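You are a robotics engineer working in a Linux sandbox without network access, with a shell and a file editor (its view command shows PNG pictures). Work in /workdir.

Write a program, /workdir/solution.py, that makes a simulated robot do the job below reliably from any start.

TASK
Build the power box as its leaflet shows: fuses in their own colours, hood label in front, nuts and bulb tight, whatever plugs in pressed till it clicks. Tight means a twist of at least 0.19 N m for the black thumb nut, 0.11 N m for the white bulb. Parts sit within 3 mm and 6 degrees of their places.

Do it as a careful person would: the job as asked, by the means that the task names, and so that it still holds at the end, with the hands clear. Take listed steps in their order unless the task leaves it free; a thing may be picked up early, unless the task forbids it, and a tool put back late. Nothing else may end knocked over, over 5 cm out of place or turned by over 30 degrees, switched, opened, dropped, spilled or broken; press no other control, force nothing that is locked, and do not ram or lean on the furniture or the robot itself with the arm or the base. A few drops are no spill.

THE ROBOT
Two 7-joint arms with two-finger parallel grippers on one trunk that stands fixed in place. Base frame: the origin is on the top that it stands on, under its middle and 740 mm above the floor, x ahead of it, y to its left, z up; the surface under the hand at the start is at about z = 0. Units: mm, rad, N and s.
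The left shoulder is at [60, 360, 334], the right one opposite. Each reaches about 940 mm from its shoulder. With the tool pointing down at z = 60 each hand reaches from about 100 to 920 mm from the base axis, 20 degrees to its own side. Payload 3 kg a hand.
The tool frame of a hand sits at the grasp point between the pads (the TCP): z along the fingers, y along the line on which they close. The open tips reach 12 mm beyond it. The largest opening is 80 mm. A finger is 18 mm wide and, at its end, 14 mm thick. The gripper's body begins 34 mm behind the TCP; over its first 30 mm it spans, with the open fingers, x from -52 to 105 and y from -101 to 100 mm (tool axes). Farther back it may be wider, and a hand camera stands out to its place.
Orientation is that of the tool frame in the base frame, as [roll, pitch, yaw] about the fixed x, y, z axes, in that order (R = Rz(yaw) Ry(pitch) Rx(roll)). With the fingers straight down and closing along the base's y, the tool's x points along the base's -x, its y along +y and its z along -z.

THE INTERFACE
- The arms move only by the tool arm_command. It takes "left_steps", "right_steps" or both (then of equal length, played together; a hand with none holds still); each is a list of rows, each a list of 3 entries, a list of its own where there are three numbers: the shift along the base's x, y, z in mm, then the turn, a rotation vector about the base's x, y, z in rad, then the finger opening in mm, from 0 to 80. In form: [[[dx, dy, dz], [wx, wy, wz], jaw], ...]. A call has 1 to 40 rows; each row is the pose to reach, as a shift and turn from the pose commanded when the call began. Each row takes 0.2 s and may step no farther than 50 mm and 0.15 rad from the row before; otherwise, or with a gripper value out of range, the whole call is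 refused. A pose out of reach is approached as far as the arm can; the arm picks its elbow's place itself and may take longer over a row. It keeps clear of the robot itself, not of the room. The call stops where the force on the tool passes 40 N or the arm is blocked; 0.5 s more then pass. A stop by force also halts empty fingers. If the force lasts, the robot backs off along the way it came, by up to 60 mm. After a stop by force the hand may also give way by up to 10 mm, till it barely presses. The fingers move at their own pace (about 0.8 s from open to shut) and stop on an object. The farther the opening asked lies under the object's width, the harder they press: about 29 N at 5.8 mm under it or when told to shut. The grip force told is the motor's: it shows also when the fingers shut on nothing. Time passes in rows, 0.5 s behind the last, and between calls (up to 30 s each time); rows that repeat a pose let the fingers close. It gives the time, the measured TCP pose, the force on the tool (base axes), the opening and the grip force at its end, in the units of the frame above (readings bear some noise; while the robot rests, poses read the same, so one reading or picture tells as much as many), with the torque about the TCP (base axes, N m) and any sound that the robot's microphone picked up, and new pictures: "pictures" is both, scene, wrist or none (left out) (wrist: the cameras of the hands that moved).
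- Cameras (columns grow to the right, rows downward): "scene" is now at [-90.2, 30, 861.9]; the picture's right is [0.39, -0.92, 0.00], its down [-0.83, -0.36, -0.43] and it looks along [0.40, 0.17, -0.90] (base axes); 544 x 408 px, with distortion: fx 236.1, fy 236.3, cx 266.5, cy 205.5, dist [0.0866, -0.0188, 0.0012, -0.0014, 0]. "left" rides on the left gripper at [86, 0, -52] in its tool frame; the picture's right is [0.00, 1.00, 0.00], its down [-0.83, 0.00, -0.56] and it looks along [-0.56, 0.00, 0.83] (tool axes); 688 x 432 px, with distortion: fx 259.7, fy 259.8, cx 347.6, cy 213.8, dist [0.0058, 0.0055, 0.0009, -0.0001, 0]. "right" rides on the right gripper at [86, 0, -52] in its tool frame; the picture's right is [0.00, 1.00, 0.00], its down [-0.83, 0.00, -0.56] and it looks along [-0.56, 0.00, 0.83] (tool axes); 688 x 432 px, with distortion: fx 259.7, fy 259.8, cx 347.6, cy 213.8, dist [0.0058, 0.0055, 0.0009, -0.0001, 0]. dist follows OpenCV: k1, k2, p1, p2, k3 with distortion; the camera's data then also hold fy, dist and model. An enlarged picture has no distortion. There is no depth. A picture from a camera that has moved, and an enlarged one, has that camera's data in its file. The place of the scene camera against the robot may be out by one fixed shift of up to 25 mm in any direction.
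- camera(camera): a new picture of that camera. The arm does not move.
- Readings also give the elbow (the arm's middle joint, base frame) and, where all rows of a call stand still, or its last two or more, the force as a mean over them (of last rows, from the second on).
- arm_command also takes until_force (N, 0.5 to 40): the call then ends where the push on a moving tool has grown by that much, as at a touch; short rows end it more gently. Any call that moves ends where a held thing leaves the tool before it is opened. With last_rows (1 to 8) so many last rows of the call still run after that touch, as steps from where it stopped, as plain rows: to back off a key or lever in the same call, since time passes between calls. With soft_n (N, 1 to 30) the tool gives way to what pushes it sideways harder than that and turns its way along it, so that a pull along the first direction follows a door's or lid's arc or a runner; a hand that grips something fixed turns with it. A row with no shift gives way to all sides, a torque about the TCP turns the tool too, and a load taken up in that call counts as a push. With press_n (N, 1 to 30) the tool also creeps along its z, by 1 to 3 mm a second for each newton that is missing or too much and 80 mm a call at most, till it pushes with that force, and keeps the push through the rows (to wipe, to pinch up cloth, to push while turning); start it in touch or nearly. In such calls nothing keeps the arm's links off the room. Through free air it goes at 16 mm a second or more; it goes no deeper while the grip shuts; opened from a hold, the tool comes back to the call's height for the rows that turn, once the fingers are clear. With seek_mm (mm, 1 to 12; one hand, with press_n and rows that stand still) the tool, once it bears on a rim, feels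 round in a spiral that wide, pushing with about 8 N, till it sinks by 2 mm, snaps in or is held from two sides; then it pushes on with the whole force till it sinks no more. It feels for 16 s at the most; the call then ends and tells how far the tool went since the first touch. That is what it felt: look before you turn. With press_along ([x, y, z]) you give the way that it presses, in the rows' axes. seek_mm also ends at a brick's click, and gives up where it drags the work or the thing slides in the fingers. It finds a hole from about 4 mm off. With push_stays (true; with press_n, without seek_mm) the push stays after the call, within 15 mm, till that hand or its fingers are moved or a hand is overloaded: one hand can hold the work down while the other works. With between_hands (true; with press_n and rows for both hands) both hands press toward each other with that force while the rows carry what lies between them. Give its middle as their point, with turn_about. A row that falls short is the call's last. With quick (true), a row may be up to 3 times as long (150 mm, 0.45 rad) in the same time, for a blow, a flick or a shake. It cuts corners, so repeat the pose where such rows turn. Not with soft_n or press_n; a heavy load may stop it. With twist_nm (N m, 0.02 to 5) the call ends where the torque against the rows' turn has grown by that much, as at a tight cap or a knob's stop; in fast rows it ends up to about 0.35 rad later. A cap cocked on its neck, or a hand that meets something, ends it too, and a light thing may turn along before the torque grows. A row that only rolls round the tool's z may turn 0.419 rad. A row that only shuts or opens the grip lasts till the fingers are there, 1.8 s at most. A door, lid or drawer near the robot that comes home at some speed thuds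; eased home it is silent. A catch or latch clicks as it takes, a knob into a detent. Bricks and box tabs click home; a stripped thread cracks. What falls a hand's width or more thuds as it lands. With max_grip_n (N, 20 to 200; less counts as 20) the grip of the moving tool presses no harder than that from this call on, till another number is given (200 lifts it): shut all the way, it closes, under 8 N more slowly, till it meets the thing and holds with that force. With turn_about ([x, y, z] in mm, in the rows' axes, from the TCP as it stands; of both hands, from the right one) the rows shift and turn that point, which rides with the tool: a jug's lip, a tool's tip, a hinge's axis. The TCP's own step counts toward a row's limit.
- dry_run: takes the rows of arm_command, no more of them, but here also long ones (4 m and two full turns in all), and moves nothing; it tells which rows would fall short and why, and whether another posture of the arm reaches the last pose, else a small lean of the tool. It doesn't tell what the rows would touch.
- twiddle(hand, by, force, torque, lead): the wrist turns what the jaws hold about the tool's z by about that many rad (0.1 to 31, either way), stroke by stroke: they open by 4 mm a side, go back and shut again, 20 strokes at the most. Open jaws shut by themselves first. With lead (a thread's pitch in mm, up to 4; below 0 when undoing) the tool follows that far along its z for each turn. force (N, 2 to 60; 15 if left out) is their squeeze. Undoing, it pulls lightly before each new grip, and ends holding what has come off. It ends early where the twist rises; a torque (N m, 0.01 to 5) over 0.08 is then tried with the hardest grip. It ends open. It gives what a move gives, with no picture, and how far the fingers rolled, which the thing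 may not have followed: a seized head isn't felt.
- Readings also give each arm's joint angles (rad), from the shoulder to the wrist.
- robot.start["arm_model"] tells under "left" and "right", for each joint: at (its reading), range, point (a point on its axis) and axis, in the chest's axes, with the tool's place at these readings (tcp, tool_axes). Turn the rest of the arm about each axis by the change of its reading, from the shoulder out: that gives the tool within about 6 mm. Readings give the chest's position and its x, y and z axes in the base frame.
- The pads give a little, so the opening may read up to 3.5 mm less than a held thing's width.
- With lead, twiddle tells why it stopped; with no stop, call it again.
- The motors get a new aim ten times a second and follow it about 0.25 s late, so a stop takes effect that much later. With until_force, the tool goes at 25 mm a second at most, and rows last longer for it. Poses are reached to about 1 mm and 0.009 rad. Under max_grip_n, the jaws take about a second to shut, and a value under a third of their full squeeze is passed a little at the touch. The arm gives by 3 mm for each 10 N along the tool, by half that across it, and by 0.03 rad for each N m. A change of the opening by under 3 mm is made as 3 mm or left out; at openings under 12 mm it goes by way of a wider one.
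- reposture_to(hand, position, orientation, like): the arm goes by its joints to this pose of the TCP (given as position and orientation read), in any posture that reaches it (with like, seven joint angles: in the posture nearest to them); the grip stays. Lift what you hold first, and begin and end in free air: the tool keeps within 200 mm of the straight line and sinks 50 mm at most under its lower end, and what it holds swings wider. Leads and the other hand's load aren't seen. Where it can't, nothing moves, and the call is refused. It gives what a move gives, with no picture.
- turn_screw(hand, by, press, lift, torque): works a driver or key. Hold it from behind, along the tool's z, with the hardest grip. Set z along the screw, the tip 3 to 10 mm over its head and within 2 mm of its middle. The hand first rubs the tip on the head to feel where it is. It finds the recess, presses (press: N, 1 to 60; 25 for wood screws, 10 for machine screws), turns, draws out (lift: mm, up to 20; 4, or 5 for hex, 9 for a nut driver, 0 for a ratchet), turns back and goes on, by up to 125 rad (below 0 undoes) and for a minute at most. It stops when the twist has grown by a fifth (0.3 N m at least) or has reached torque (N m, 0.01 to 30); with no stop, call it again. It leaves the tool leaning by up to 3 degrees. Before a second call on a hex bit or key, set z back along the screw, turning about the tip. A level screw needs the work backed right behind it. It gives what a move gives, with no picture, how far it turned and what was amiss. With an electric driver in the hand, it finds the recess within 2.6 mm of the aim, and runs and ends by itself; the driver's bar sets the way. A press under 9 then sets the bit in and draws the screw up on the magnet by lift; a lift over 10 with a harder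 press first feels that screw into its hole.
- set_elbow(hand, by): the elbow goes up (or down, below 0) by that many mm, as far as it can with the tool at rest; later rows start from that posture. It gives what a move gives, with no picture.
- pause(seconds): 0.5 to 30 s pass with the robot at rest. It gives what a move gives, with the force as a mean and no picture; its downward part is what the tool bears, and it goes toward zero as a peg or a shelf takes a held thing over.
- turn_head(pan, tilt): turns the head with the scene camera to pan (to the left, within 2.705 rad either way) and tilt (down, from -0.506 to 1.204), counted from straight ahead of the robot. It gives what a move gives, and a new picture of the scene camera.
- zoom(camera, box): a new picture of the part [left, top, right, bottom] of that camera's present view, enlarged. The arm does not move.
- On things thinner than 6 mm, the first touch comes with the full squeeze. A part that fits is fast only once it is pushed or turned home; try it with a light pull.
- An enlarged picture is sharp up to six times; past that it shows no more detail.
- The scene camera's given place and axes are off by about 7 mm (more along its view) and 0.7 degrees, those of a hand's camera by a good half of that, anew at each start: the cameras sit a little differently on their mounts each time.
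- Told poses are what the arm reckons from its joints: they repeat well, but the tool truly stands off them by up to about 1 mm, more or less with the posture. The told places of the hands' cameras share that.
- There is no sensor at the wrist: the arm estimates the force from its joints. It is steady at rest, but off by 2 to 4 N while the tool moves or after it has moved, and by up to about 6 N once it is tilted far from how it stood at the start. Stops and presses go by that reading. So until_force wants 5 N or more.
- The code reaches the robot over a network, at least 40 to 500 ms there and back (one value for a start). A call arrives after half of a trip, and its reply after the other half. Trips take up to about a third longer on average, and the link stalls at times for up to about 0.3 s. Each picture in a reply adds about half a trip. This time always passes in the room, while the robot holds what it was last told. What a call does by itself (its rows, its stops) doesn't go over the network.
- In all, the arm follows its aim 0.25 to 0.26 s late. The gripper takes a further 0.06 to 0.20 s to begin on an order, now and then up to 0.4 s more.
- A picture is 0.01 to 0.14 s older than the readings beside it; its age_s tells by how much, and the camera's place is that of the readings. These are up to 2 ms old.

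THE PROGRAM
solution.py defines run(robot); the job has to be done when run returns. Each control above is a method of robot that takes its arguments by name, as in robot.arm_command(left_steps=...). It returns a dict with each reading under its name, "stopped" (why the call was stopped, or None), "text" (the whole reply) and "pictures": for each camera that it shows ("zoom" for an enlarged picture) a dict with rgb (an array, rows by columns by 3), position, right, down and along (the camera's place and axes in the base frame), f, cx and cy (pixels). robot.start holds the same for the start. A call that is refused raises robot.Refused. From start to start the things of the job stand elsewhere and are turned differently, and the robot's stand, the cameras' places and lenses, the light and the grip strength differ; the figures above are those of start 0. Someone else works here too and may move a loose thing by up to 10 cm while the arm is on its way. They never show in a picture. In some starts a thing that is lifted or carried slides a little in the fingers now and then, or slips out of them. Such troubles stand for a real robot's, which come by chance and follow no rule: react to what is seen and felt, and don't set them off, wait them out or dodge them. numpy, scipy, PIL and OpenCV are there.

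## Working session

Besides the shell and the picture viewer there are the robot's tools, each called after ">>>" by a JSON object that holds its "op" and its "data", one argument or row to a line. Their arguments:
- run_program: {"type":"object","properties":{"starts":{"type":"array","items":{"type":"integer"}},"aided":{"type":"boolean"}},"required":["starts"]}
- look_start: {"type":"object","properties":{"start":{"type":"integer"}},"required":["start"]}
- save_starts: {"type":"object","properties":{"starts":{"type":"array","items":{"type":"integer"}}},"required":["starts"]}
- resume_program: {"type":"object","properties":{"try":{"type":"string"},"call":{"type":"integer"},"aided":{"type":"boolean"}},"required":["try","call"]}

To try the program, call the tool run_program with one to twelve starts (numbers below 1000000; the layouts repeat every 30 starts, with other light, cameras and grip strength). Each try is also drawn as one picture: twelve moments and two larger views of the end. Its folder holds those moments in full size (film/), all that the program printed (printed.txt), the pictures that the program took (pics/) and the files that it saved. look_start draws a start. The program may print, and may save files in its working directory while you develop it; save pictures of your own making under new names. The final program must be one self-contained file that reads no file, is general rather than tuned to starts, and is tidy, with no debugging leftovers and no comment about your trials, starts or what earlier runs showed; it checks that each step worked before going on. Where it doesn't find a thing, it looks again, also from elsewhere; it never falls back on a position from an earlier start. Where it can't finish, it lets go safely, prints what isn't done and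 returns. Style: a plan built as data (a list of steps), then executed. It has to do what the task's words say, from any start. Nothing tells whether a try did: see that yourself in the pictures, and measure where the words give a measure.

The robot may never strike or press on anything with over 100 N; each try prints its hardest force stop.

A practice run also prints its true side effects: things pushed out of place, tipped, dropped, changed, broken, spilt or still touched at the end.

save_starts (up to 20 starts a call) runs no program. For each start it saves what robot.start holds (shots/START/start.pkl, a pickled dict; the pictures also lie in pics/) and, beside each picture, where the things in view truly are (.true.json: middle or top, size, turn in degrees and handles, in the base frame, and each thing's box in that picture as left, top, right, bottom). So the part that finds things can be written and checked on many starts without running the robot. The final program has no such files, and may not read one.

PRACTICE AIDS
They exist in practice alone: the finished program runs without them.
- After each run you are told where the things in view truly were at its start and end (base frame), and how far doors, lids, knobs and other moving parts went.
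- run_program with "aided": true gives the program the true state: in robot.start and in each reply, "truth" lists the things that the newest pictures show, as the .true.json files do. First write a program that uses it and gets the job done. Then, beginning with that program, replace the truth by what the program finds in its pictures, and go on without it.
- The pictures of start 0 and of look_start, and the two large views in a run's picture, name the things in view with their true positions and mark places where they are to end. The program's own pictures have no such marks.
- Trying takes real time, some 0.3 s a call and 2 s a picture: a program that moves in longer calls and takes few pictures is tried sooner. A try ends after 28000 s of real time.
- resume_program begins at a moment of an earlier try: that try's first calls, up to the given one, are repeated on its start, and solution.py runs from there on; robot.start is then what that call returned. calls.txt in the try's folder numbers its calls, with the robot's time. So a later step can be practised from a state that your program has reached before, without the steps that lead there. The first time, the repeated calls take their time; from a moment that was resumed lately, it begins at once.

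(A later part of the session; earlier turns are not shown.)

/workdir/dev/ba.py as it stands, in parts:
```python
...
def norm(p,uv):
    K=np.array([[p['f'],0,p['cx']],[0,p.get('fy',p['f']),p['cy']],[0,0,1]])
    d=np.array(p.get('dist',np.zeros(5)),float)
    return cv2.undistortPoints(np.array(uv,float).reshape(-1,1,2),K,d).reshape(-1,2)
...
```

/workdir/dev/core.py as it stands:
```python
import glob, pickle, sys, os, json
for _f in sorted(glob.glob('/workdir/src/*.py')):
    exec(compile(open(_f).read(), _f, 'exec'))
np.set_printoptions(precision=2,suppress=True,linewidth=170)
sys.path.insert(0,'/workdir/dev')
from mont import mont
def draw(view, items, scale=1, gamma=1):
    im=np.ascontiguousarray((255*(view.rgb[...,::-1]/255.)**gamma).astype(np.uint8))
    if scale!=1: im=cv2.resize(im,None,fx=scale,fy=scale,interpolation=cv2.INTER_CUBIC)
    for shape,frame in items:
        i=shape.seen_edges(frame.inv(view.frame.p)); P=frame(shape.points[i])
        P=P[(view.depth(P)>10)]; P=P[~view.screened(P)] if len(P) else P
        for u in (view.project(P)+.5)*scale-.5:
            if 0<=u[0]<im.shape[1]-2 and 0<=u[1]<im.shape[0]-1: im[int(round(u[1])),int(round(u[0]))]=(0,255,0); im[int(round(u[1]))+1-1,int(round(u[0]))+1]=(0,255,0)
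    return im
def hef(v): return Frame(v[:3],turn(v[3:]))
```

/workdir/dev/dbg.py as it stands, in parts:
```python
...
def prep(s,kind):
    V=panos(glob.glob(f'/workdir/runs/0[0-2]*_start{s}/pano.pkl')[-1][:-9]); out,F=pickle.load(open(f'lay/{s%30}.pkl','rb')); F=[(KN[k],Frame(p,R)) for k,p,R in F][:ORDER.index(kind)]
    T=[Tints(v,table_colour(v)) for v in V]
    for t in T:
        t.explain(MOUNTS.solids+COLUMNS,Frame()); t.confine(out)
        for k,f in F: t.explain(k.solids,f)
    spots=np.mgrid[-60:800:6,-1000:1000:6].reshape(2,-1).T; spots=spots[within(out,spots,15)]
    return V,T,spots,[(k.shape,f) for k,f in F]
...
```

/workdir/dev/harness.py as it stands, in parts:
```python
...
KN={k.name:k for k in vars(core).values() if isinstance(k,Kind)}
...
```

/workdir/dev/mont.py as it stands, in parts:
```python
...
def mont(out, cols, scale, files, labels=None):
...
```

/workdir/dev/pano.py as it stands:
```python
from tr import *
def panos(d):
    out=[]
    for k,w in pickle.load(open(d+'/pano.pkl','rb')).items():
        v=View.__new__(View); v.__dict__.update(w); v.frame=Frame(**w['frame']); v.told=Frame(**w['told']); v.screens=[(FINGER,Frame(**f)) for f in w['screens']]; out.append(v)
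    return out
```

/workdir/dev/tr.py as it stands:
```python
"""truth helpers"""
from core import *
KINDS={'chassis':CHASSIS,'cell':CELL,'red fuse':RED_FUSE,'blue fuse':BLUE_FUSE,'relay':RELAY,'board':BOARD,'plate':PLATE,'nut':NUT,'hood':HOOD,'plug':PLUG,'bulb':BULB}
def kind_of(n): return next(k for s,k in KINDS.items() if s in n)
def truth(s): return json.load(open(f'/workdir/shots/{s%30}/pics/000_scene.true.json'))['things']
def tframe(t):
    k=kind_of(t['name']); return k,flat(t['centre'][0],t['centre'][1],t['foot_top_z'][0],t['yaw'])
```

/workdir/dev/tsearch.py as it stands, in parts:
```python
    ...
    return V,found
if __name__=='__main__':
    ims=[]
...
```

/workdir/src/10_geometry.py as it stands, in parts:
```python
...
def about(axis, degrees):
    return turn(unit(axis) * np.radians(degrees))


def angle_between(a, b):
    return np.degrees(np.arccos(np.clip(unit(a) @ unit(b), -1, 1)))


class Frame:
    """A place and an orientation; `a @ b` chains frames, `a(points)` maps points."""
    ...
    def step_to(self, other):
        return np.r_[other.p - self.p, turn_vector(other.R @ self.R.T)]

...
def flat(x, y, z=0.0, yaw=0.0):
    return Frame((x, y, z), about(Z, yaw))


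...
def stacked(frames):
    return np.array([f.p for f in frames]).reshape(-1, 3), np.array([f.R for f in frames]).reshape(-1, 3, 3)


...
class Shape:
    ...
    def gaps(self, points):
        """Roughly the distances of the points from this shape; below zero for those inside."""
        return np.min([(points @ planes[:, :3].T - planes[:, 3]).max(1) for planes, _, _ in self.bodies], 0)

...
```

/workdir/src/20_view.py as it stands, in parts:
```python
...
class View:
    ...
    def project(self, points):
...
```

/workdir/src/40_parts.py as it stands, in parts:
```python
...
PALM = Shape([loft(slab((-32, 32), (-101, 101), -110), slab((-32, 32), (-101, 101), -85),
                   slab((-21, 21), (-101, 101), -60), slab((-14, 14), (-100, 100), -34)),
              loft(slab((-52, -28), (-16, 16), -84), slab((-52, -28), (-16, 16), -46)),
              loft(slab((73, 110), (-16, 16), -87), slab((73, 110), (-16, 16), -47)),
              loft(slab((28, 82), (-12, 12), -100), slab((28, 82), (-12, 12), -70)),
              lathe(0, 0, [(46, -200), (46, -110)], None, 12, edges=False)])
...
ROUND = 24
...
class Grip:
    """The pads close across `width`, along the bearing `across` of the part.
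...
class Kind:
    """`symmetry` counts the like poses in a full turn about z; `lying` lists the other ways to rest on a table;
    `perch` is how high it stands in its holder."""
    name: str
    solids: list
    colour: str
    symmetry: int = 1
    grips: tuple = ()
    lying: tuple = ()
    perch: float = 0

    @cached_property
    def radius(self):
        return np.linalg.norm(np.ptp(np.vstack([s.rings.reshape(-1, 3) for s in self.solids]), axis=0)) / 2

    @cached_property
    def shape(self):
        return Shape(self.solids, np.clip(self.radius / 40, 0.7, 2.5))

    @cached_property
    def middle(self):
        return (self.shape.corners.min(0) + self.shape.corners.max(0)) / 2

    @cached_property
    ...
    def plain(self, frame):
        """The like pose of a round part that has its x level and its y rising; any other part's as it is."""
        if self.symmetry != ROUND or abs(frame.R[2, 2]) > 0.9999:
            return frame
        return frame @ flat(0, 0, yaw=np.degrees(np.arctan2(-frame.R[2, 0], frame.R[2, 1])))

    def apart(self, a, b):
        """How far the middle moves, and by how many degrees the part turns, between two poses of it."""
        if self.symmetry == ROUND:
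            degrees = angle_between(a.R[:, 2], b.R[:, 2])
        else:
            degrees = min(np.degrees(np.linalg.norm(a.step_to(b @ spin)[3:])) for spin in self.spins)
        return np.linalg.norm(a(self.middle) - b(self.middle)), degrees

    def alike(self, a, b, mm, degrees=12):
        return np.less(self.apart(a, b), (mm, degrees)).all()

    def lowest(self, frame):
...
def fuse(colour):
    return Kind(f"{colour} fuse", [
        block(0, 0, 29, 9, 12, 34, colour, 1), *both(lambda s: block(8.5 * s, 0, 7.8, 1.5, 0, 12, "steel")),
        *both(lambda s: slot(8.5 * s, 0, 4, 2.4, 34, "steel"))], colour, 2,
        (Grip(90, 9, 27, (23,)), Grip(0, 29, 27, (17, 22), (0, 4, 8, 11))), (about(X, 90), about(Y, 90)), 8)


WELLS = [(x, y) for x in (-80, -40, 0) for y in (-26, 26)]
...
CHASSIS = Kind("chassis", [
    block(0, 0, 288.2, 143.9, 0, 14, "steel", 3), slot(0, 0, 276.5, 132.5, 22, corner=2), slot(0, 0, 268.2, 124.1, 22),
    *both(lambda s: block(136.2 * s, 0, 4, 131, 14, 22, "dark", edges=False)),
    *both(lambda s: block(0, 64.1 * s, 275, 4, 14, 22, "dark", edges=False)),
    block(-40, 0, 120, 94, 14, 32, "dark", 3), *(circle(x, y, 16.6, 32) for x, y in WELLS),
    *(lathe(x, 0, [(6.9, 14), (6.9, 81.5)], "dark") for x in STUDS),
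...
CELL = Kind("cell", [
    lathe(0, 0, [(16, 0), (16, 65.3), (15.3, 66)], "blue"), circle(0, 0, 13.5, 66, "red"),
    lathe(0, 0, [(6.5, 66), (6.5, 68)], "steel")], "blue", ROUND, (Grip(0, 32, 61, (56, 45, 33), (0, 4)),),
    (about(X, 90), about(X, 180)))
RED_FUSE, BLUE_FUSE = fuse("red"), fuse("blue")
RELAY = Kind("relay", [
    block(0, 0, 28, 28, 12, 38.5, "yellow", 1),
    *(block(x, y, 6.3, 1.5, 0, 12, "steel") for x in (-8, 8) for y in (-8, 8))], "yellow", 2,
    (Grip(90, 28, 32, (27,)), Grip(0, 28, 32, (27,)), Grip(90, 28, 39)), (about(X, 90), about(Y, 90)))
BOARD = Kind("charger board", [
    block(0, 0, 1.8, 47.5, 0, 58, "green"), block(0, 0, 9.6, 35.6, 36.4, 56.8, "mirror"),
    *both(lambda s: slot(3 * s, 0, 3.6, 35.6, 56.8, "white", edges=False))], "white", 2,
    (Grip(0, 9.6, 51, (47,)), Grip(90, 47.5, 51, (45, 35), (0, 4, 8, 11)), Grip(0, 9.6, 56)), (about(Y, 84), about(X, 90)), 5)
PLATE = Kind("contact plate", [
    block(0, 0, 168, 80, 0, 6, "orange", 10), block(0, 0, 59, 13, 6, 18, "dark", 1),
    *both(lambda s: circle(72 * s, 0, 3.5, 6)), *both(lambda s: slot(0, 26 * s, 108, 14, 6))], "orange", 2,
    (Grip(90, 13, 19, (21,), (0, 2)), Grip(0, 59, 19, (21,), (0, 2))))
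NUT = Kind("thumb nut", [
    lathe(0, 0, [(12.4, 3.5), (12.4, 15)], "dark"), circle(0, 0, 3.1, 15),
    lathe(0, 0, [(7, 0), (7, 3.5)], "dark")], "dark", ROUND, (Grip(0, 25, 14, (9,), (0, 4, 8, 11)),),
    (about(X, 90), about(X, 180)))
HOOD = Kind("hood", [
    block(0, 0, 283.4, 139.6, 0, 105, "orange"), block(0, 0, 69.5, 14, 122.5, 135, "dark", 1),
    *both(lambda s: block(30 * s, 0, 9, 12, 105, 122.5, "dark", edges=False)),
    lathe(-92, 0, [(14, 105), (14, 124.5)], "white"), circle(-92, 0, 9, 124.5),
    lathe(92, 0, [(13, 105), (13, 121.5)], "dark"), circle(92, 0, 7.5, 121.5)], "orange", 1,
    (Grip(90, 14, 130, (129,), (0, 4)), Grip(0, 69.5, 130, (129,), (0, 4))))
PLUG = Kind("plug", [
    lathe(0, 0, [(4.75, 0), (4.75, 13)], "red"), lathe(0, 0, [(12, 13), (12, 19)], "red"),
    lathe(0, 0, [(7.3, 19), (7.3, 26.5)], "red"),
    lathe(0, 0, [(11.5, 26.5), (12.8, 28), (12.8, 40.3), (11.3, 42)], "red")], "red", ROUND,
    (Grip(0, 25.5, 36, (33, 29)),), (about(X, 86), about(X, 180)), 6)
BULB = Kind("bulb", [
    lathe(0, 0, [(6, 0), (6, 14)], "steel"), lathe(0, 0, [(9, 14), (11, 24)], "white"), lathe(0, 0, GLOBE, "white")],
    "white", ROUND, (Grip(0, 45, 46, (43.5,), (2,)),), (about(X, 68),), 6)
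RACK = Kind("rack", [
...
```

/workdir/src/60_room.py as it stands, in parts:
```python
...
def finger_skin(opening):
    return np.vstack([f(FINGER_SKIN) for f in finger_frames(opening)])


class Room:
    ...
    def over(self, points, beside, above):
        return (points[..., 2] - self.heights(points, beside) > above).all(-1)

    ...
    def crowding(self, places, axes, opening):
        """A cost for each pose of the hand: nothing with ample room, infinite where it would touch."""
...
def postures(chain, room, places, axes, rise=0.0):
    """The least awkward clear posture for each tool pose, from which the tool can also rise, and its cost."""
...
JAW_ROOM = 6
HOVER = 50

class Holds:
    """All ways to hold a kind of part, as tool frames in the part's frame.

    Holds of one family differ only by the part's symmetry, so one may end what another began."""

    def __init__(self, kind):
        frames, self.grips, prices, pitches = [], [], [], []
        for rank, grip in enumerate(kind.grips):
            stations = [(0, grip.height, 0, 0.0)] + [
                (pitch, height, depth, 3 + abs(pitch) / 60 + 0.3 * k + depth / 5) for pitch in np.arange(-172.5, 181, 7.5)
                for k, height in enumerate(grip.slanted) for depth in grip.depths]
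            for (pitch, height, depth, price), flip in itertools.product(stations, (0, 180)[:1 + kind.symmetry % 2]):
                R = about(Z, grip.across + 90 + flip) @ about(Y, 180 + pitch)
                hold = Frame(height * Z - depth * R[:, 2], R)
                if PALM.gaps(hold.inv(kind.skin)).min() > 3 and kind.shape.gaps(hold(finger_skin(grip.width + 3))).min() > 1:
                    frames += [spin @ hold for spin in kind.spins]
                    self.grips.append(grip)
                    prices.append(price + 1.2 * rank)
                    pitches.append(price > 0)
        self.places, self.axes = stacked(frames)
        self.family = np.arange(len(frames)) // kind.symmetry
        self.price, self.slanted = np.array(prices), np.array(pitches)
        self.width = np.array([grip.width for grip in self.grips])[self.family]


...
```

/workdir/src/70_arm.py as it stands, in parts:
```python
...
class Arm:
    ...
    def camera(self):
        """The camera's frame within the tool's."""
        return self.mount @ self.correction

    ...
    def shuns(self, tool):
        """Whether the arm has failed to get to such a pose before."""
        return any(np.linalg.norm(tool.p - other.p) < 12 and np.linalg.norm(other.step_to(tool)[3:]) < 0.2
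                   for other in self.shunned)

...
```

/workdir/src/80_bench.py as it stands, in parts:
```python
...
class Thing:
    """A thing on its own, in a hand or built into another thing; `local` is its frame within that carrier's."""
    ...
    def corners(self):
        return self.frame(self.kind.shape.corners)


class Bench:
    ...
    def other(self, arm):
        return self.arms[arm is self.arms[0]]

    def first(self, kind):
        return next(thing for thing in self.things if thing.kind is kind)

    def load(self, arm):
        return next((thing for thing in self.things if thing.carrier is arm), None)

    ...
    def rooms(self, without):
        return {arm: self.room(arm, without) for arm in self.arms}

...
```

```bash
cd /workdir && grep -h -E "press_n|twiddl" runs/0{14,15,16,17,18,19,20,21,22,23,24,25,26,27,28}_*/log.txt | cut -c1-330 | sed -e 's/press_along=\[0, 0, -1\]//' | head -70; ls runs/0{19,20,21,24,25,27,28}_*/state* ; cat runs/028_start44/calls.txt | tail -5 | cut -c1-200
```

```text
56 arm_co l 3x(0.0 0.0 0.0 r0.0 j0) press_n=10  -> t 57.2 [268.4, 0.9, 52.9] F [0.7, -0.6, 5.6] Tz 0.02 w 28.8 34.0  
57 arm_co l 3x(0.0 0.0 0.0 r0.0 j0) press_n=16  -> t 58.6 [268.5, 0.7, 48.8] F [-0.2, 1.4, 12.8] Tz -0.04 w 28.8 34.1  
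58 arm_co l 3x(0.0 0.0 0.0 r0.0 j0) press_n=22  -> t 60.0 [268.5, 0.9, 44.5] F [-0.2, 2.9, 17.2] Tz -0.17 w 28.8 33.7 ['heard: snap'] ['heard']
59 arm_co l 3x(0.0 0.0 0.0 r0.0 j0) press_n=28  -> t 61.5 [268.5, 0.8, 44.4] F [-2.6, 5.9, 28.4] Tz -0.17 w 28.8 34.6  
83 arm_co l 3x(0.0 0.0 0.0 r0.0 j0) press_n=10  -> t 89.1 [352.4, -0.7, 52.1] F [0.6, -0.2, 5.9] Tz 0.06 w 8.4 34.1  
84 arm_co l 3x(0.0 0.0 0.0 r0.0 j0) press_n=16  -> t 90.6 [352.2, -1.2, 48.3] F [-2.9, 0.6, 12.0] Tz 0.18 w 8.4 34.4  
85 arm_co l 3x(0.0 0.0 0.0 r0.0 j0) press_n=22  -> t 92.0 [352.5, -0.9, 44.4] F [-2.8, 2.8, 20.4] Tz 0.11 w 8.4 33.8 ['heard: snap'] ['heard']
86 arm_co l 3x(0.0 0.0 0.0 r0.0 j0) press_n=28  -> t 93.4 [352.5, -1.0, 44.4] F [-4.6, 4.8, 28.4] Tz 0.11 w 8.6 33.5  
110 arm_co l 3x(0.0 0.0 0.0 r0.0 j0) press_n=10  -> t 122.0 [310.6, -0.1, 53.5] F [0.0, 1.3, 9.5] Tz 0.03 w 27.6 34.2  
111 arm_co l 3x(0.0 0.0 0.0 r0.0 j0) press_n=16  -> t 123.5 [310.7, -0.2, 52.6] F [-0.8, 2.4, 14.5] Tz 0.05 w 27.6 34.1  
112 arm_co l 3x(0.0 0.0 0.0 r0.0 j0) press_n=22  -> t 125.0 [310.7, -0.8, 49.3] F [-2.4, 2.9, 20.9] Tz 0.15 w 27.6 33.9 ['heard: snap'] ['heard']
113 arm_co l 3x(0.0 0.0 0.0 r0.0 j0) press_n=28  -> t 126.4 [310.7, -1.4, 48.7] F [-4.0, 4.6, 27.9] Tz 0.12 w 27.6 33.6  
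137 arm_co l 3x(0.0 0.0 0.0 r0.0 j0) press_n=10  -> t 157.5 [309.4, -40.2, 69.2] F [1.6, -0.3, -0.1] Tz -0.09 w 47.5 34.1  
138 arm_co l 3x(0.0 0.0 0.0 r0.0 j0) press_n=16  -> t 158.9 [309.0, -40.2, 65.7] F [-1.2, 4.9, 16.9] Tz 0.11 w 47.5 33.7 ['heard: snap'] ['heard']
139 arm_co l 3x(0.0 0.0 0.0 r0.0 j0) press_n=22  -> t 160.3 [309.0, -40.3, 65.7] F [-2.1, 6.7, 23.0] Tz 0.15 w 47.5 33.9  
140 arm_co l 3x(0.0 0.0 0.0 r0.0 j0) press_n=28  -> t 161.7 [309.0, -40.3, 65.7] F [-3.4, 8.7, 28.8] Tz 0.16 w 47.5 33.7  
165 arm_co l 3x(0.0 0.0 0.0 r0.0 j0) press_n=8  -> t 194.9 [314.3, 118.8, 101.3] F [0.9, 0.0, 5.4] Tz 0.03 w 59.5 33.9  
195 twiddl r by=25 force=15 torque=0.26 lead=1.0 -> t 304.1 [316.0, 189.9, 104.0] F [-1.0, 0.9, -0.1] Tz -0.16 w 38.9 0.0 ['fingers rolled: 20.769', 'strokes: 7'] ['fingers rolled', 'strokes']
196 twiddl r by=25 force=15 torque=0.26 lead=1.0 -> t 357.9 [316.7, 190.2, 100.8] F [-1.5, 0.3, -0.2] Tz -0.21 w 38.9 0.0 ['stops so far: 1, the hardest at 40 N', 'stopped: the force on the tool passed its limit at 40 N (the readings are from after the stop); the commanded pose is now the measured one', 'fingers rolled: 12.566',
228 twiddl l by=25 force=15 torque=0.26 lead=1.0 -> t 467.5 [311.7, 46.5, 106.1] F [2.4, 1.4, -1.1] Tz 0.0 w 38.4 0.0 ['stops so far: 1, the hardest at 40 N', 'fingers rolled: 17.628', 'strokes: 7'] ['stops so far', 'fingers rolled', 'strokes']
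229 twiddl l by=25 force=15 torque=0.26 lead=1.0 -> t 535.6 [298.3, 59.7, 116.1] F [0.2, -0.1, 0.8] Tz 0.03 w 12.0 0.1 ['stops so far: 2, the hardest at 54 N', 'stopped: the force on the tool passed its limit at 54 N (the readings are from after the stop); the commanded pose is now the measured one', 'fingers rolled: 14.853', 's
36 arm_co l 3x(0.0 0.0 0.0 r0.0 j0) press_n=10  -> t 40.8 [226.2, -168.8, 145.0] F [-2.1, 0.2, 6.7] Tz 0.29 w 15.9 40.2  
37 arm_co l 3x(0.0 0.0 0.0 r0.0 j0) press_n=25  -> t 42.0 [225.8, -168.4, 143.9] F [-4.0, 7.8, 20.9] Tz 0.13 w 15.9 40.5 ['heard: snap'] ['heard']
68 arm_co r 3x(0.0 0.0 0.0 r0.0 j0) press_n=10  -> t 79.8 [200.2, -78.6, 167.7] F [-0.7, -2.0, 9.4] Tz 0.04 w 24.6 39.7  
69 arm_co r 3x(0.0 0.0 0.0 r0.0 j0) press_n=22  -> t 81.1 [200.8, -78.6, 166.8] F [0.9, -4.8, 20.2] Tz 0.06 w 24.6 40.0  
70 arm_co r 3x(0.0 0.0 0.0 r0.0 j0) press_n=28  -> t 82.3 [201.3, -78.8, 156.4] F [3.9, -3.5, 17.0] Tz 0.1 w 24.6 39.9 ['heard: snap'] ['heard']
109 twiddl l by=6.28 force=8 torque=0.16 lead=0.5 -> t 152.5 [250.6, -256.6, 175.9] F [1.0, -0.6, 0.4] Tz 0.07 w 65.2 0.0 ['fingers rolled: 6.283', 'strokes: 3'] ['fingers rolled', 'strokes']
112 twiddl l by=6.28 force=8 torque=0.16 lead=0.5 -> t 183.1 [250.0, -256.8, 173.5] F [-0.2, 0.6, -1.4] Tz 0.13 w 65.2 0.2 ['fingers rolled: 6.283', 'strokes: 3'] ['fingers rolled', 'strokes']
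115 twiddl l by=6.28 force=8 torque=0.16 lead=0.5 -> t 213.7 [250.0, -257.4, 170.5] F [2.0, -0.2, -0.4] Tz 0.08 w 65.2 0.1 ['fingers rolled: 6.283', 'strokes: 3'] ['fingers rolled', 'strokes']
118 twiddl l by=6.28 force=8 torque=0.16 lead=0.5 -> t 236.8 [249.7, -257.2, 168.0] F [-0.3, -1.3, 0.4] Tz 0.13 w 65.2 0.0 ['fingers rolled: 0.035', 'strokes: 2', 'stopped: the twist at the wrist rose to the torque asked for'] ['fingers rolled', 'strokes']
133 twiddl l by=3 force=8 torque=0.16 lead=0.01 -> t 261.5 [250.3, -256.2, 168.3] F [0.1, -1.6, 0.7] Tz 0.28 w 65.2 0.1 ['fingers rolled: 0.035', 'strokes: 2', 'stopped: the twist at the wrist rose to the torque asked for'] ['fingers rolled', 'strokes']
134 twiddl l by=3 force=8 torque=0.2 lead=0.01 -> t 274.5 [250.5, -256.0, 168.1] F [0.1, -1.4, 0.4] Tz 0.04 w 65.4 0.0 ['fingers rolled: 0.035', 'strokes: 2', 'stopped: the twist at the wrist rose to the torque asked for'] ['fingers rolled', 'strokes']
runs/020_start6/state_blue_fuse.pkl
runs/020_start6/state_charger_board.pkl
runs/020_start6/state_plugged.pkl
runs/020_start6/state_red_fuse.pkl
runs/020_start6/state_relay.pkl
runs/021_start6/state_nut-112.pkl
runs/021_start6/state_nut32.pkl
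runs/021_start6/state_plate.pkl
runs/027_start44/state_bulb2.pkl
runs/027_start44/state_bulb3.pkl
171 308.2 s arm_command
172 309.1 s arm_command
173 309.9 s arm_command
174 310.9 s arm_command
175 311.8 s arm_commandls: cannot access 'runs/019_*/state*': No such file or directory
ls: cannot access 'runs/024_*/state*': No such file or directory
ls: cannot access 'runs/025_*/state*': No such file or directory
ls: cannot access 'runs/028_*/state*': No such file or directory
```

```bash
cd /workdir && python - <<'E'
import re
def sub(path, old, new, count=1):
    s=open(path).read(); assert old in s, (path, old); open(path,'w').write(s.replace(old,new,count))
P='src/40_parts.py'
sub(P,'''    def apart(self, a, b):
        """How far the middle moves, and by how many degrees the part turns, between two poses of it."""
        if self.symmetry == ROUND:
            degrees = angle_between(a.R[:, 2], b.R[:, 2])
        else:
            degrees = min(np.degrees(np.linalg.norm(a.step_to(b @ spin)[3:])) for spin in self.spins)
        return np.linalg.norm(a(self.middle) - b(self.middle)), degrees

    def alike(self, a, b, mm, degrees=12):
        return np.less(self.apart(a, b), (mm, degrees)).all()
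''','''    def nearest(self, frame, other):
        """Of the poses that are like `frame`, the one that is turned least from the other."""
        R, pitch = frame.R.T @ other.R, 360 / self.symmetry
        yaw = np.degrees(np.arctan2(R[1, 0] - R[0, 1], R[0, 0] + R[1, 1]))
        return frame @ flat(0, 0, yaw=yaw if self.symmetry == ROUND else pitch * round(yaw / pitch))

    def alike(self, a, b, mm, degrees=12):
        """Whether two poses of the part differ by less than this, at its middle."""
        angle = np.degrees(np.linalg.norm(a.step_to(self.nearest(b, a))[3:]))
        return np.linalg.norm(a(self.middle) - b(self.middle)) < mm and angle < degrees
''')
sub(P,'''    @cached_property
    def holds(self):
        return Holds(self)
''','''    @cached_property
    def holds(self):
        """The ways to hold it from straight above, and all ways to hold it."""
        return [Holds(self, list(possible_holds(self, slanted))) for slanted in (False, True)]
''')
sub(P,'''    `perch` is how high it stands in its holder."""''','''    `perch` is how high it stands in its holder, and a `shaky` one is better put down lying."""''')
sub(P,'''    perch: float = 0
''','''    perch: float = 0
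    shaky: bool = False
''')
sub(P,"(about(X, 90), about(Y, 90)), 8)","(about(X, 90), about(Y, 90)), 8, True)")
sub(P,"(about(Y, 84), about(X, 90)), 5)","\n    (about(Y, 84), about(X, 90)), 5, True)")
sub(P,"(about(X, 86), about(X, 180)), 6)","(about(X, 86), about(X, 180)), 6, True)")
sub(P,"(about(X, 68),), 6)","(about(X, 68),), 6, True)")
sub(P,"Grip(0, 25, 14, (9,), (0, 4, 8, 11))","Grip(0, 25, 15, (9,), (0, 4, 8, 11))")
sub(P,"Grip(0, 69.5, 130, (129,), (0, 4))))","Grip(0, 69.5, 130, (129,), (0, 4))), perch=14)")
s=open(P).read(); open(P,'w').write(s.replace(", \n",",\n"))

P='src/60_room.py'
s=open(P).read()
i=s.index('class Holds:')
s=s[:i]+'''def possible_holds(kind, slanted):
    """Yields (tool frame within the part's, grip, price) for the holds from above, and those at a slant if asked."""
    for rank, grip in enumerate(kind.grips):
        stations = [(0, grip.height, 0, 0.0)] + [
            (pitch, height, depth, 3 + abs(pitch) / 60 + 0.3 * k + depth / 5) for pitch in np.arange(-172.5, 181, 7.5)
            for k, height in enumerate(grip.slanted) for depth in grip.depths if slanted]
        for (pitch, height, depth, price), flip in itertools.product(stations, (0, 180)[:1 + kind.symmetry % 2]):
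            R = about(Z, grip.across + 90 + flip) @ about(Y, 180 + pitch)
            hold = Frame(height * Z - depth * R[:, 2], R)
            if PALM.gaps(hold.inv(kind.skin)).min() > 3 and kind.shape.gaps(hold(finger_skin(grip.width + 3))).min() > 1:
                yield hold, grip.width, price + 1.2 * rank


class Holds:
    """Holds on a kind of part, each with all those that differ from it only by the part's symmetry.

    Within such a family, one hold may end a transfer that another one began."""

    def __init__(self, kind, holds):
        frames, widths, prices = zip(*holds)
        self.kind, self.price = kind, np.array(prices)
        self.places, self.axes = stacked([spin @ hold for hold in frames for spin in kind.spins])
        self.family = np.arange(len(self.places)) // kind.symmetry
        self.width = np.array(widths)[self.family]


@dataclass
class Way:
    """A pose of one arm's tool at a part, with the posture for it and the width between the pads."""
    cost: float
    arm: "Arm"
    tool: Frame
    q: np.ndarray
    width: float


class Stop:
    """A part at one pose, and the holds that each arm can take on it there and rise from."""

    def __init__(self, holds, frame, rooms, rise=HOVER):
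        kind, frame = holds.kind, holds.kind.plain(frame)
        self.holds, self.rooms, self.rise = holds, rooms, rise
        self.places, self.axes = frame(holds.places), frame.R @ holds.axes
        usable = (np.abs(self.axes[:, 2, 1]) < (0.17 if kind.symmetry == ROUND else 0.6)) & (self.axes[:, 2, 2] < -0.2)
        self.costs, self.solved = {}, {arm: {} for arm in rooms}
        for arm, room in rooms.items():
            self.costs[arm] = cost = np.full(len(usable), np.inf)
            near = usable & (np.linalg.norm(self.places - arm.chain.shoulder, axis=1) < 960)
            for width in np.unique(holds.width[near]):
                some = near & (holds.width == width)
                cost[some] = room.crowding(self.places[some], self.axes[some], width + JAW_ROOM)
            eyes = self.places[near] + self.axes[near] @ arm.camera.p + 25 * Z
            cost[near] += ~room.over(np.linspace(frame(kind.middle), eyes, 12, axis=1)[:, 2:], 1.5, 0)
            cost += 1 + self.axes[:, 2, 2]

    def family_costs(self, arm):
        return self.costs[arm].reshape(len(self.holds.price), -1).min(1)

    def ways(self, arm, families):
        """For each of these families the ways in which the arm can take one of its holds."""
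        solved, cost = self.solved[arm], self.costs[arm]
        todo = np.flatnonzero(np.isfinite(cost) & np.isin(self.holds.family, [f for f in families if f not in solved]))
        solved.update({f: [] for f in families if f not in solved})
        found = postures(arm.chain, self.rooms[arm], self.places[todo], self.axes[todo], self.rise)
        for i, q, strain in zip(todo, *found):
            tool = Frame(self.places[i], self.axes[i])
            if np.isfinite(strain) and not arm.shuns(tool):
                solved[self.holds.family[i]].append(Way(cost[i] + strain, arm, tool, q, self.holds.width[i]))
        return [solved[f] for f in families]

    def all_ways(self):
        families = range(len(self.holds.price))
        return [way for arm in self.rooms for ways in self.ways(arm, families) for way in ways]


def effort(way):
    """The cost of a way, with that of getting there."""
    return way.cost + 0.05 * np.abs(way.q - way.arm.q).max() + 0.3 * way.arm.parked


@dataclass
class Transfer:
    cost: float = np.inf
    take: Way = None
    leave: Way = None


def best_transfer(start, end, bound=np.inf):
    """The cheapest transfer between two stops that costs less than the bound."""
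    best = Transfer()
    for arm in start.rooms:
        floor = start.holds.price + start.family_costs(arm) + end.family_costs(arm)
        order = np.argsort(floor)[:np.isfinite(floor).sum()]
        for families in np.split(order, range(24, len(order), 24)):
            if len(families) == 0 or floor[families[0]] > min(best.cost, bound) - 0.5:
                break
            for f, takes, leaves in zip(families, start.ways(arm, families), end.ways(arm, families)):
                for take, leave in itertools.product(takes, leaves):
                    cost = start.holds.price[f] + effort(take) + leave.cost + 0.1 * np.abs(take.q - leave.q).max()
                    if cost < min(best.cost, bound):
                        best = Transfer(cost, take, leave)
    return best


def plan_transfer(kind, start, end, rooms, rise=HOVER, bound=np.inf):
    """The cheapest transfer between two poses; holds at a slant are tried where those from above are poor."""
    best = Transfer()
    for holds in kind.holds:
        if best.cost > 4:
            found = best_transfer(Stop(holds, start, rooms), Stop(holds, end, rooms, rise), min(best.cost, bound))
            best = min(best, found, key=lambda transfer: transfer.cost)
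    return best
'''
s=s.replace('(tool frame within the part\'s, grip, price)','(tool frame within the part\'s, width, price)')
open(P,'w').write(s)
E
cat > dev/tplan.py <<'E'
"""offline: direct transfers for all layouts"""
from harness import *
import time
class Fake:
    Refused=Exception
    def __init__(s,lay): s.start=pickle.load(open(f'/workdir/shots/{lay}/start.pkl','rb'))
def bench(lay,cls=None):
    b=(cls or Bench)(Fake(lay)); out,items=pickle.load(open(f'/workdir/dev/lay/{lay}.pkl','rb'))
    b.things=[Thing(KN[k],Frame(p,R)) for k,p,R in items]; return b,out
if __name__=='__main__':
    for lay in map(int,sys.argv[1:]):
        b,out=bench(lay); ch=b.first(CHASSIS); hood=b.first(HOOD); t0=time.time(); txt=[]
        steps=[(CELL,ch,flat(x,y,14)) for x,y in WELLS]+[(RED_FUSE,ch,flat(78,-42,18)),(BLUE_FUSE,ch,flat(78,42,18)),(RELAY,ch,flat(78,0,18)),(BOARD,ch,flat(119.1,0,14)),(PLATE,ch,flat(-40,0,82)),
          (NUT,ch,flat(-112,0,88)),(NUT,ch,flat(32,0,88)),(HOOD,ch,flat(0,0,14)),(PLUG,hood,flat(92,0,107)),(BULB,hood,flat(-92,0,108))]
        for k,host,seat in steps:
            rise=max(50,host.kind.shape.corners[:,2].max()+15-seat.p[2]); best=None
            for t in [t for t in b.things if t.kind is k and t.carrier is None]:
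                tr=plan_transfer(k,t.frame,host.frame@seat,b.rooms(t),rise)
                if best is None or tr.cost<best[0].cost: best=(tr,t)
                if tr.cost<3: break
            tr,t=best; s='%s%.0f%s'%(k.name[:2],min(tr.cost,99),tr.take.arm.side[0].upper() if tr.take else '')
            if k in(NUT,BULB):
                w=Stop(k.holds[0],host.frame@seat,b.rooms(t)).all_ways(); s+='(%d/%d)'%tuple(sum(x.arm is a and x.cost<3 for x in w) for a in b.arms)
            txt.append(s); t.put(host.frame@seat,host)
        print(lay,'%.0fs'%(time.time()-t0),' '.join(txt),'ch %d,%d'%tuple(ch.frame.p[:2]),flush=True)
E
cd dev && export OMP_NUM_THREADS=1 && (timeout 560 python tplan.py 0 1 2 3 4 5 6 7 8 9 > /tmp/a.txt 2>&1 & timeout 560 python tplan.py 10 11 12 13 14 15 18 21 23 29 > /tmp/b.txt 2>&1; wait; cat /tmp/a.txt /tmp/b.txt)
```

```text
0 22s ce1R ce1R ce1R ce1R ce3R ce7L re1R bl1L re99 ch1R co2R th1R(0/24) th0R(24/24) ho5L pl0R bu5R(0/24) ch 252,178
1 10s ce0L ce0R ce2R ce4R ce2R ce6R re1L bl5L re99 ch19R co0L th1L(23/24) th0L(24/0) ho2R pl7R bu1R(24/24) ch 215,-107
2 26s ce0R ce0R ce2L ce1R ce4R ce8R re99 bl9L re3R ch6R co4R th1R(24/24) th0R(0/24) ho5L pl1R bu0R(24/24) ch 302,301
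3 40s ce6R ce1R ce5R ce4R ce2R ce8R re5R bl2R re2R ch1R co5R th4R(0/0) th0R(0/24) ho6L pl0R bu3R(0/10) ch 258,283
4 9s ce1R ce1R ce0R ce1R ce0R ce8R re1R bl8L re99 ch1R co6L th1R(0/22) th1R(1/24) ho5L pl0R bu4R(0/24) ch 305,250
5 44s ce0L ce4L ce1R ce8R ce5L ce9R re2R bl99 re7L ch4R co0L th0L(24/0) th1L(23/24) ho0L pl0R bu5R(24/0) ch 146,-34
6 23s ce0R ce1L ce1L ce3R ce4L ce8L re9R bl5L re2L ch2L co1R th1R(24/24) th3L(23/24) ho5R pl0L bu1L(24/24) ch 313,76
7 21s ce2L ce1R ce1L ce2R ce5R ce9R re1L bl1L re2L ch8R co0L th1L(24/24) th0L(24/0) ho4L pl5R bu4L(24/24) ch 170,-102
8 9s ce0R ce0R ce1R ce3R ce1R ce3R re5R bl1R re6R ch1R co1R th1R(0/24) th0R(0/24) ho5L pl0R bu1R(0/24) ch 205,177
9 30s ce1R ce1R ce1R ce6R ce2L ce5L re2L bl5L re2L ch1R co0R th0R(0/24) th0R(24/24) ho2L pl0L bu5L(0/24) ch 236,118
10 16s ce0R ce2R ce0R ce3L ce3L ce9L re1R bl1L re2L ch1R co1R th0R(0/24) th1R(19/24) ho3L pl0R bu2R(0/24) ch 299,179
11 7s ce0R ce1L ce0R ce1R ce0R ce1R re5R bl1R re3R ch5R co0R th0R(24/24) th0R(0/24) ho6L pl1R bu3L(24/24) ch 203,123
12 12s ce1R ce1R ce1R ce3R ce1R ce9L re1R bl5L re2R ch1R co2R th1R(0/18) th0R(0/24) ho5L pl0R bu1R(0/24) ch 257,199
13 13s ce1R ce1R ce3R ce3R ce4R ce20L re1R bl1L re3L ch1R co1R th1R(0/24) th1R(24/24) ho2L pl0L bu5R(0/24) ch 267,140
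14 45s ce0L ce4L ce5R ce8R ce6R ce10R re2L bl1L re4R ch2R co1L th1L(24/0) th1L(24/0) ho1L pl1R bu5R(24/0) ch 226,-167
15 16s ce0L ce0R ce0L ce7R ce5L ce13R re5R bl1R re3R ch2R co2L th0L(24/24) th1R(22/24) ho1L pl4R bu4R(24/24) ch 207,63
18 15s ce0R ce0R ce0R ce4R ce4R ce10R re8L bl14R re99 ch6R co2R th1R(21/24) th1R(0/24) ho5L pl99 bu2L(24/24) ch 261,229
21 9s ce0R ce0L ce0R ce4L ce4R ce99 re99 bl5R re6R ch3R co1R th1L(24/24) th0R(0/24) ho3L pl1R bu99(24/24) ch 217,109
23 13s ce0R ce1R ce0R ce2L ce3L ce8L re99 bl8R re9L ch1R co1R th0R(0/24) th0R(24/24) ho3L pl0L bu1R(0/24) ch 291,146
29 13s ce0R ce0R ce0R ce3R ce1R ce8R re5R bl5L re99 ch1R co5L th1R(0/23) th1R(24/24) ho5L pl0R bu4R(0/24) ch 310,242
```

```bash
cd /workdir/dev && cat > t.py <<'E'
from tplan import *
for lay,k in ((0,RELAY),(1,RELAY),(4,RELAY),(18,RELAY),(29,RELAY),(5,BLUE_FUSE),(21,RED_FUSE),(2,RED_FUSE),(23,RED_FUSE),(21,BULB),(18,PLUG),(1,BOARD),(18,BLUE_FUSE)):
    b,out=bench(lay); t=b.first(k); print(lay,k.name,t.frame,[ (x['centre'],x['tilt'],x['yaw']) for x in truth(lay) if kind_of(x['name']) is k])
    ch=b.first(CHASSIS)
    for c,(x,y) in zip([t for t in b.things if t.kind is CELL],WELLS): c.put(ch.frame@flat(x,y,14),ch)
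    s=Stop(k.holds[1],t.frame,b.rooms(t)); print('   take',[ '%.1f'%s.family_costs(a).min() for a in b.arms], len(s.holds.price), 'near:',[(o.kind.name[:5],int(np.linalg.norm((o.frame.p-t.frame.p)[:2]))) for o in b.things if o is not t and np.linalg.norm((o.frame.p-t.frame.p)[:2])<o.kind.radius+90])
b,out=bench(21); print([t.frame for t in b.things if t.kind is CELL])
E
OMP_NUM_THREADS=1 python t.py
```

```text
0 relay [437.7 186.8  -0.5] [88.1 -0.1 -0.1] [([437.0, 187.0, 20.0], 0, 88.0)]
   take ['0.0', '0.0'] 291 near: [('chass', 185), ('leafl', 71), ('conta', 141), ('thumb', 49), ('thumb', 57)]
1 relay [ 302.3 -487.3   -0.2] [-111.7   -0.1   -0.2] [([302.0, -486.0, 20.0], 0, -111.0)]
   take ['0.0', '0.0'] 291 near: [('rack', 145), ('bulb', 88), ('bulb ', 83)]
4 relay [525.7  31.9  13.6] [-22.3  89.6   3.4] [([543.0, 22.0, 14.0], 90, 47.0)]
   take ['inf', 'inf'] 291 near: [('leafl', 235), ('rack', 83), ('charg', 127), ('red f', 93), ('blue ', 94)]
18 relay [  31.7 -227.6   -0.7] [134.6   0.4   0.4] [([30.0, -227.0, 20.0], 0, 134.0)]
   take ['3.1', '3.1'] 291 near: []
29 relay [484.2 270.7  -0.7] [-121.3    0.4    0.1] [([483.0, 270.0, 20.0], 0, -122.0)]
   take ['0.0', '0.0'] 291 near: [('chass', 175), ('leafl', 59), ('conta', 124), ('thumb', 72), ('thumb', 57)]
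5 blue fuse [ 469.2 -426.7    2.3] [87.2  0.1  0. ] [([469.0, -425.0, 25.0], 0, -94.0)]
   take ['0.3', '0.3'] 530 near: [('leafl', 252), ('rack', 50), ('charg', 121), ('red f', 60)]
21 red fuse [ 336.  -185.1    5. ] [-10.6   0.4  95.1] [([333.0, -200.0, 5.0], 90, -12.0)]
   take ['1.0', '1.0'] 530 near: [('leafl', 304), ('rack', 115), ('blue ', 99)]
2 red fuse [505.  214.8   1.4] [-18.2   0.8  84.5] [([500.0, 198.0, 5.0], 90, -18.0)]
   take ['inf', 'inf'] 530 near: [('chass', 220), ('leafl', 67), ('conta', 140), ('thumb', 84), ('thumb', 55)]
23 red fuse [434.5  40.7  14.3] [-104.7   89.9 -146. ] [([447.0, 53.0, 15.0], 90, 42.0)]
   take ['1.0', '1.0'] 530 near: [('chass', 178), ('leafl', 162), ('rack', 188), ('thumb', 94), ('thumb', 38)]
21 bulb [ 402.7 -385.7    6.3] [-125.    -0.    67.8] []
   take ['inf', 'inf'] 42 near: [('rack', 139), ('bulb ', 108), ('charg', 82), ('plug', 68)]
18 plug [ 447.1 -321.7   41.6] [ -98.5   -0.5 -179.9] [([446.0, -323.0, 21.0], 180, 146.0)]
   take ['0.0', '0.0'] 282 near: [('rack', 218)]
1 charger board [ 432.4 -480.9    5.5] [89.   2.6 -0.4] [([432.0, -480.0, 34.0], 3, -91.0)]
   take ['0.0', '0.0'] 460 near: [('rack', 59), ('bulb', 119), ('plug', 97), ('blue ', 109)]
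18 blue fuse [426.2 -53.5   7.4] [90.3 -0.6 -0.2] [([425.0, -54.0, 25.0], 0, -90.0)]
   take ['0.4', '0.4'] 530 near: [('leafl', 230), ('rack', 50), ('charg', 110), ('red f', 59)]
[[239.8 -51.8  -0.6] [156.4   0.4   0. ], [307.9 -89.   -0.6] [-63.5  -0.4   0.1], [ 559.1 -297.9   -0.3] [44.1  0.2 -0.5], [ 309.9 -250.4   -0.2] [-22.8  -0.1  -0.2], [ 538.6 -360.7   65.8] [ 41.    0.5 178.6], [ 236.6 -211.    -0.4] [39.4  0.1 -0.5]]
```

```bash
cd /workdir/dev && cat > t.py <<'E'
from tplan import *
from pano import panos
ims=[]
for lay,s,k in ((4,34,RELAY),(2,32,RED_FUSE),(21,21,BULB),(23,53,RED_FUSE),(0,60,RELAY),(29,59,RELAY)):
    b,out=bench(lay); t=b.first(k); V=panos(glob.glob(f'/workdir/runs/0[0-2]*_start{s}/pano.pkl')[-1][:-9])
    v=V[int(t.frame.p[1]<0)]; u=v.project(t.frame(k.middle)).astype(int); im=draw(v,[(x.kind.shape,x.frame) for x in b.things if x is t or x.kind is LEAFLET])
    im=cv2.copyMakeBorder(im,200,200,200,200,0); ims.append(im[u[1]+20:u[1]+380,u[0]:u[0]+400])
    print(lay,b.first(LEAFLET).frame)
mont('v/a.png',3,1,ims)
b,out=bench(0); ch=b.first(CHASSIS); print(ch.frame)
for c,(x,y) in zip([t for t in b.things if t.kind is CELL],WELLS): c.put(ch.frame@flat(x,y,14),ch)
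for k,y in ((RED_FUSE,-42),(BLUE_FUSE,42)): b.first(k).put(ch.frame@flat(78,y,18),ch)
t=b.first(RELAY)
for f,r in ((t.frame,50),(ch.frame@flat(78,0,18),98)):
    s=Stop(RELAY.holds[0],f,b.rooms(t),r); print({a.side:c for a,c in s.costs.items()},[(w.arm.side,round(w.cost,1),int(w.tool.yaw)) for w in s.all_ways()])
E
rm -f v/a.png; OMP_NUM_THREADS=1 python t.py
```

```text
4 [537.4 266.7   0.2] [ 2.5 -0.5  1.1]
2 [556.4 258.7   1.5] [ 0.1  0.3 -0. ]
21 [544.3  36.7   0.4] [-1.5  0.1 -0. ]
23 [548.2 157.4   0.2] [0.2 0.2 0.1]
0 [505.5 209.2  -0.1] [-1.7 -0.3  0.1]
29 [543.1 280.7   1.5] [-2.8 -0.1  0.3]
[252.5 178.9   0.2] [-95.4  -0.1  -0.2]
{'left': array([inf, inf, inf,  0., inf, inf]), 'right': array([inf, inf, inf,  0., inf, inf])} [('left', np.float64(0.0), 178), ('right', np.float64(0.0), 178)]
{'left': array([inf,  2., inf, inf, inf,  2.]), 'right': array([inf,  2., inf, inf, inf,  2.])} [('left', np.float64(2.7), 84), ('left', np.float64(2.8), 84), ('right', np.float64(2.0), 84), ('right', np.float64(2.0), 84)]
```

View /workdir/dev/v/a.png

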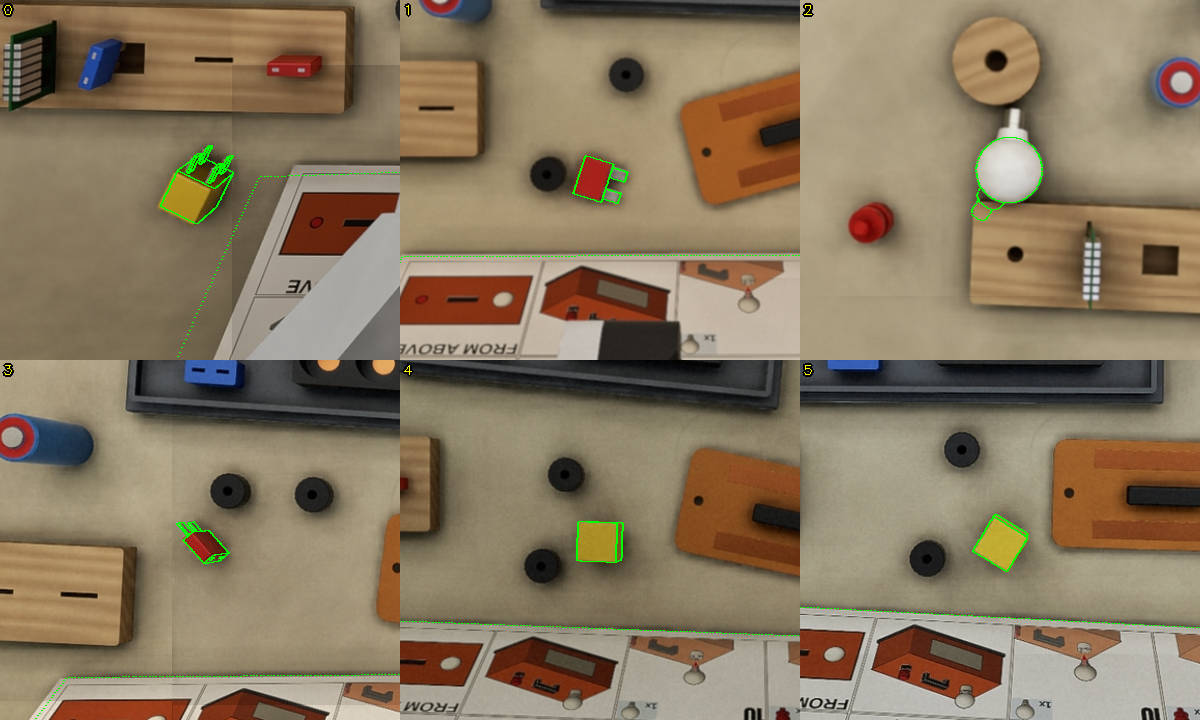

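```bash
cd /workdir/dev && export OMP_NUM_THREADS=1 && (timeout 560 python tsearch.py 21 34 31 32 53 59 48 7 44 60 > /tmp/a.txt 2>&1 & timeout 560 python tsearch.py 63 65 66 68 69 70 71 72 73 75 > /tmp/b.txt 2>&1; wait; cat /tmp/a.txt /tmp/b.txt)
```

```text
21 25s ho73 ch73 le75@545,45,-1 co71 ra76 ce59 ce61 ce60 ce59 ce74!(5mm tilt 178/0 yaw 0) ce54 bu71 bu79 re66 ch48 pl61!(7mm tilt 4/180 yaw 0) re75 bl52 th65 th68
34 25s ho73 ch76 le73@533,297,0 co80 ra75 ce62 ce59 ce60 ce57 ce57 ce53 bu75 bu73 re55 ch38 pl66 re60 bl57 th72 th73
31 18s ho75 ch75 le82@554,-121,3 co79 ra75 ce55 ce61 ce62 ce66 ce64 ce61 bu86 bu67 re71 ch41 pl59 re67 bl72 th73 th73
32 30s ho73 ch71 le79@556,258,0 co81 ra79 ce57 ce54 ce55 ce55 ce53 ce42 bu73 bu67 re64 ch43 pl64 re70 bl60 th77 th62
53 23s ho70 ch73 le79@549,156,0 co79 ra71 ce59 ce60 ce59 ce57 ce56 ce55 bu74 bu76 re64 ch40 pl72 re48 bl57 th72 th70
59 27s ho76 ch74 le82@543,280,-2 co75 ra72 ce59 ce59 ce56 ce55 ce55 ce54 bu70 bu76 re70 ch46 pl72 re66 bl66 th74 th69
48 23s ho75 ch77 le78@491,167,-1 co78 ra74 ce67 ce65 ce64 ce66 ce66 ce56 bu71 bu74 re63 ch48 pl74 re68 bl66 th79 th73
7 24s ho78 ch76 le77@534,-68,8 co73 ra62 ce58 ce64 ce59 ce60 ce55 ce60 bu73 bu52 re65 ch49 pl72 re62 bl75 th69 th68
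44 24s ho76 ch73 le80@547,-52,0 co70 ra65 ce56 ce61 ce60 ce53 ce63 ce55 bu81 bu47 re61 ch42 pl70 re59 bl73 th74 th71
60 21s ho75 ch74 le79@505,209,-1 co79 ra58 ce63 ce65 ce63 ce60 ce61 ce55 bu77 bu63 re76 ch46 pl74 re69 bl67 th73 th75
63 21s ho74 ch72 le77@485,315,0 co74 ra70 ce61 ce60 ce59 ce58 ce62 ce51 bu76 bu42 re65 ch47 pl72 re63 bl57 th72 th74
65 23s ho71 ch74 le81@548,-196,1 co74 ra67 ce60 ce56 ce56 ce55 ce56 ce58 bu76 bu65 re60 ch20!(16mm tilt 1/3 yaw -81) pl63 re49 bl46 th74 th72
66 23s ho75 ch74 le78@529,226,-1 co81 ra55 ce61 ce60 ce62 ce59 ce56 ce56 bu76 bu36 re70 ch46 pl76 re61 bl63 th70 th68
68 20s ho71 ch76 le79@547,111,0 co80 ra69 ce61 ce62 ce65 ce60 ce62 ce62 bu78 bu47 re64 ch51 pl73 re69 bl66 th71 th72
69 22s ho78 ch72 le80@554,36,1 co72 ra73 ce60 ce60 ce59 ce57 ce51 ce56 bu75 bu47 re65 ch50 pl66 re57 bl58 th73 th71
70 22s ho80 ch68 le71@540,101,-3 co78 ra73 ce62 ce63 ce60 ce60 ce56 ce54 bu77 bu45 re64 ch47 pl64 re62 bl62 th71 th73
71 22s ho70 ch75 le73@550,118,0 co77 ra75 ce60 ce63 ce59 ce59 ce56 ce58 bu74 bu50 re60 ch46 pl73 re61 bl60 th72 th72
72 25s ho66 ch70 le76@495,234,0 co74 ra68 ce56 ce57 ce55 ce57 ce58 ce54 bu75 bu71 re65 ch40 pl71 re58 bl63 th69 th66
73 21s ho81 ch75 le77@517,102,0 co75 ra72 ce66 ce61 ce59 ce65 ce59 ce55 bu75 bu78 re65 ch45 pl66 re63 bl65 th73 th69
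75 23s ho71 ch75 le75@528,120,2 co77 ra75 ce58 ce57 ce55 ce58 ce57 ce42 bu68 bu80 re64 ch52 pl72 re60 bl65 th71 th67
```

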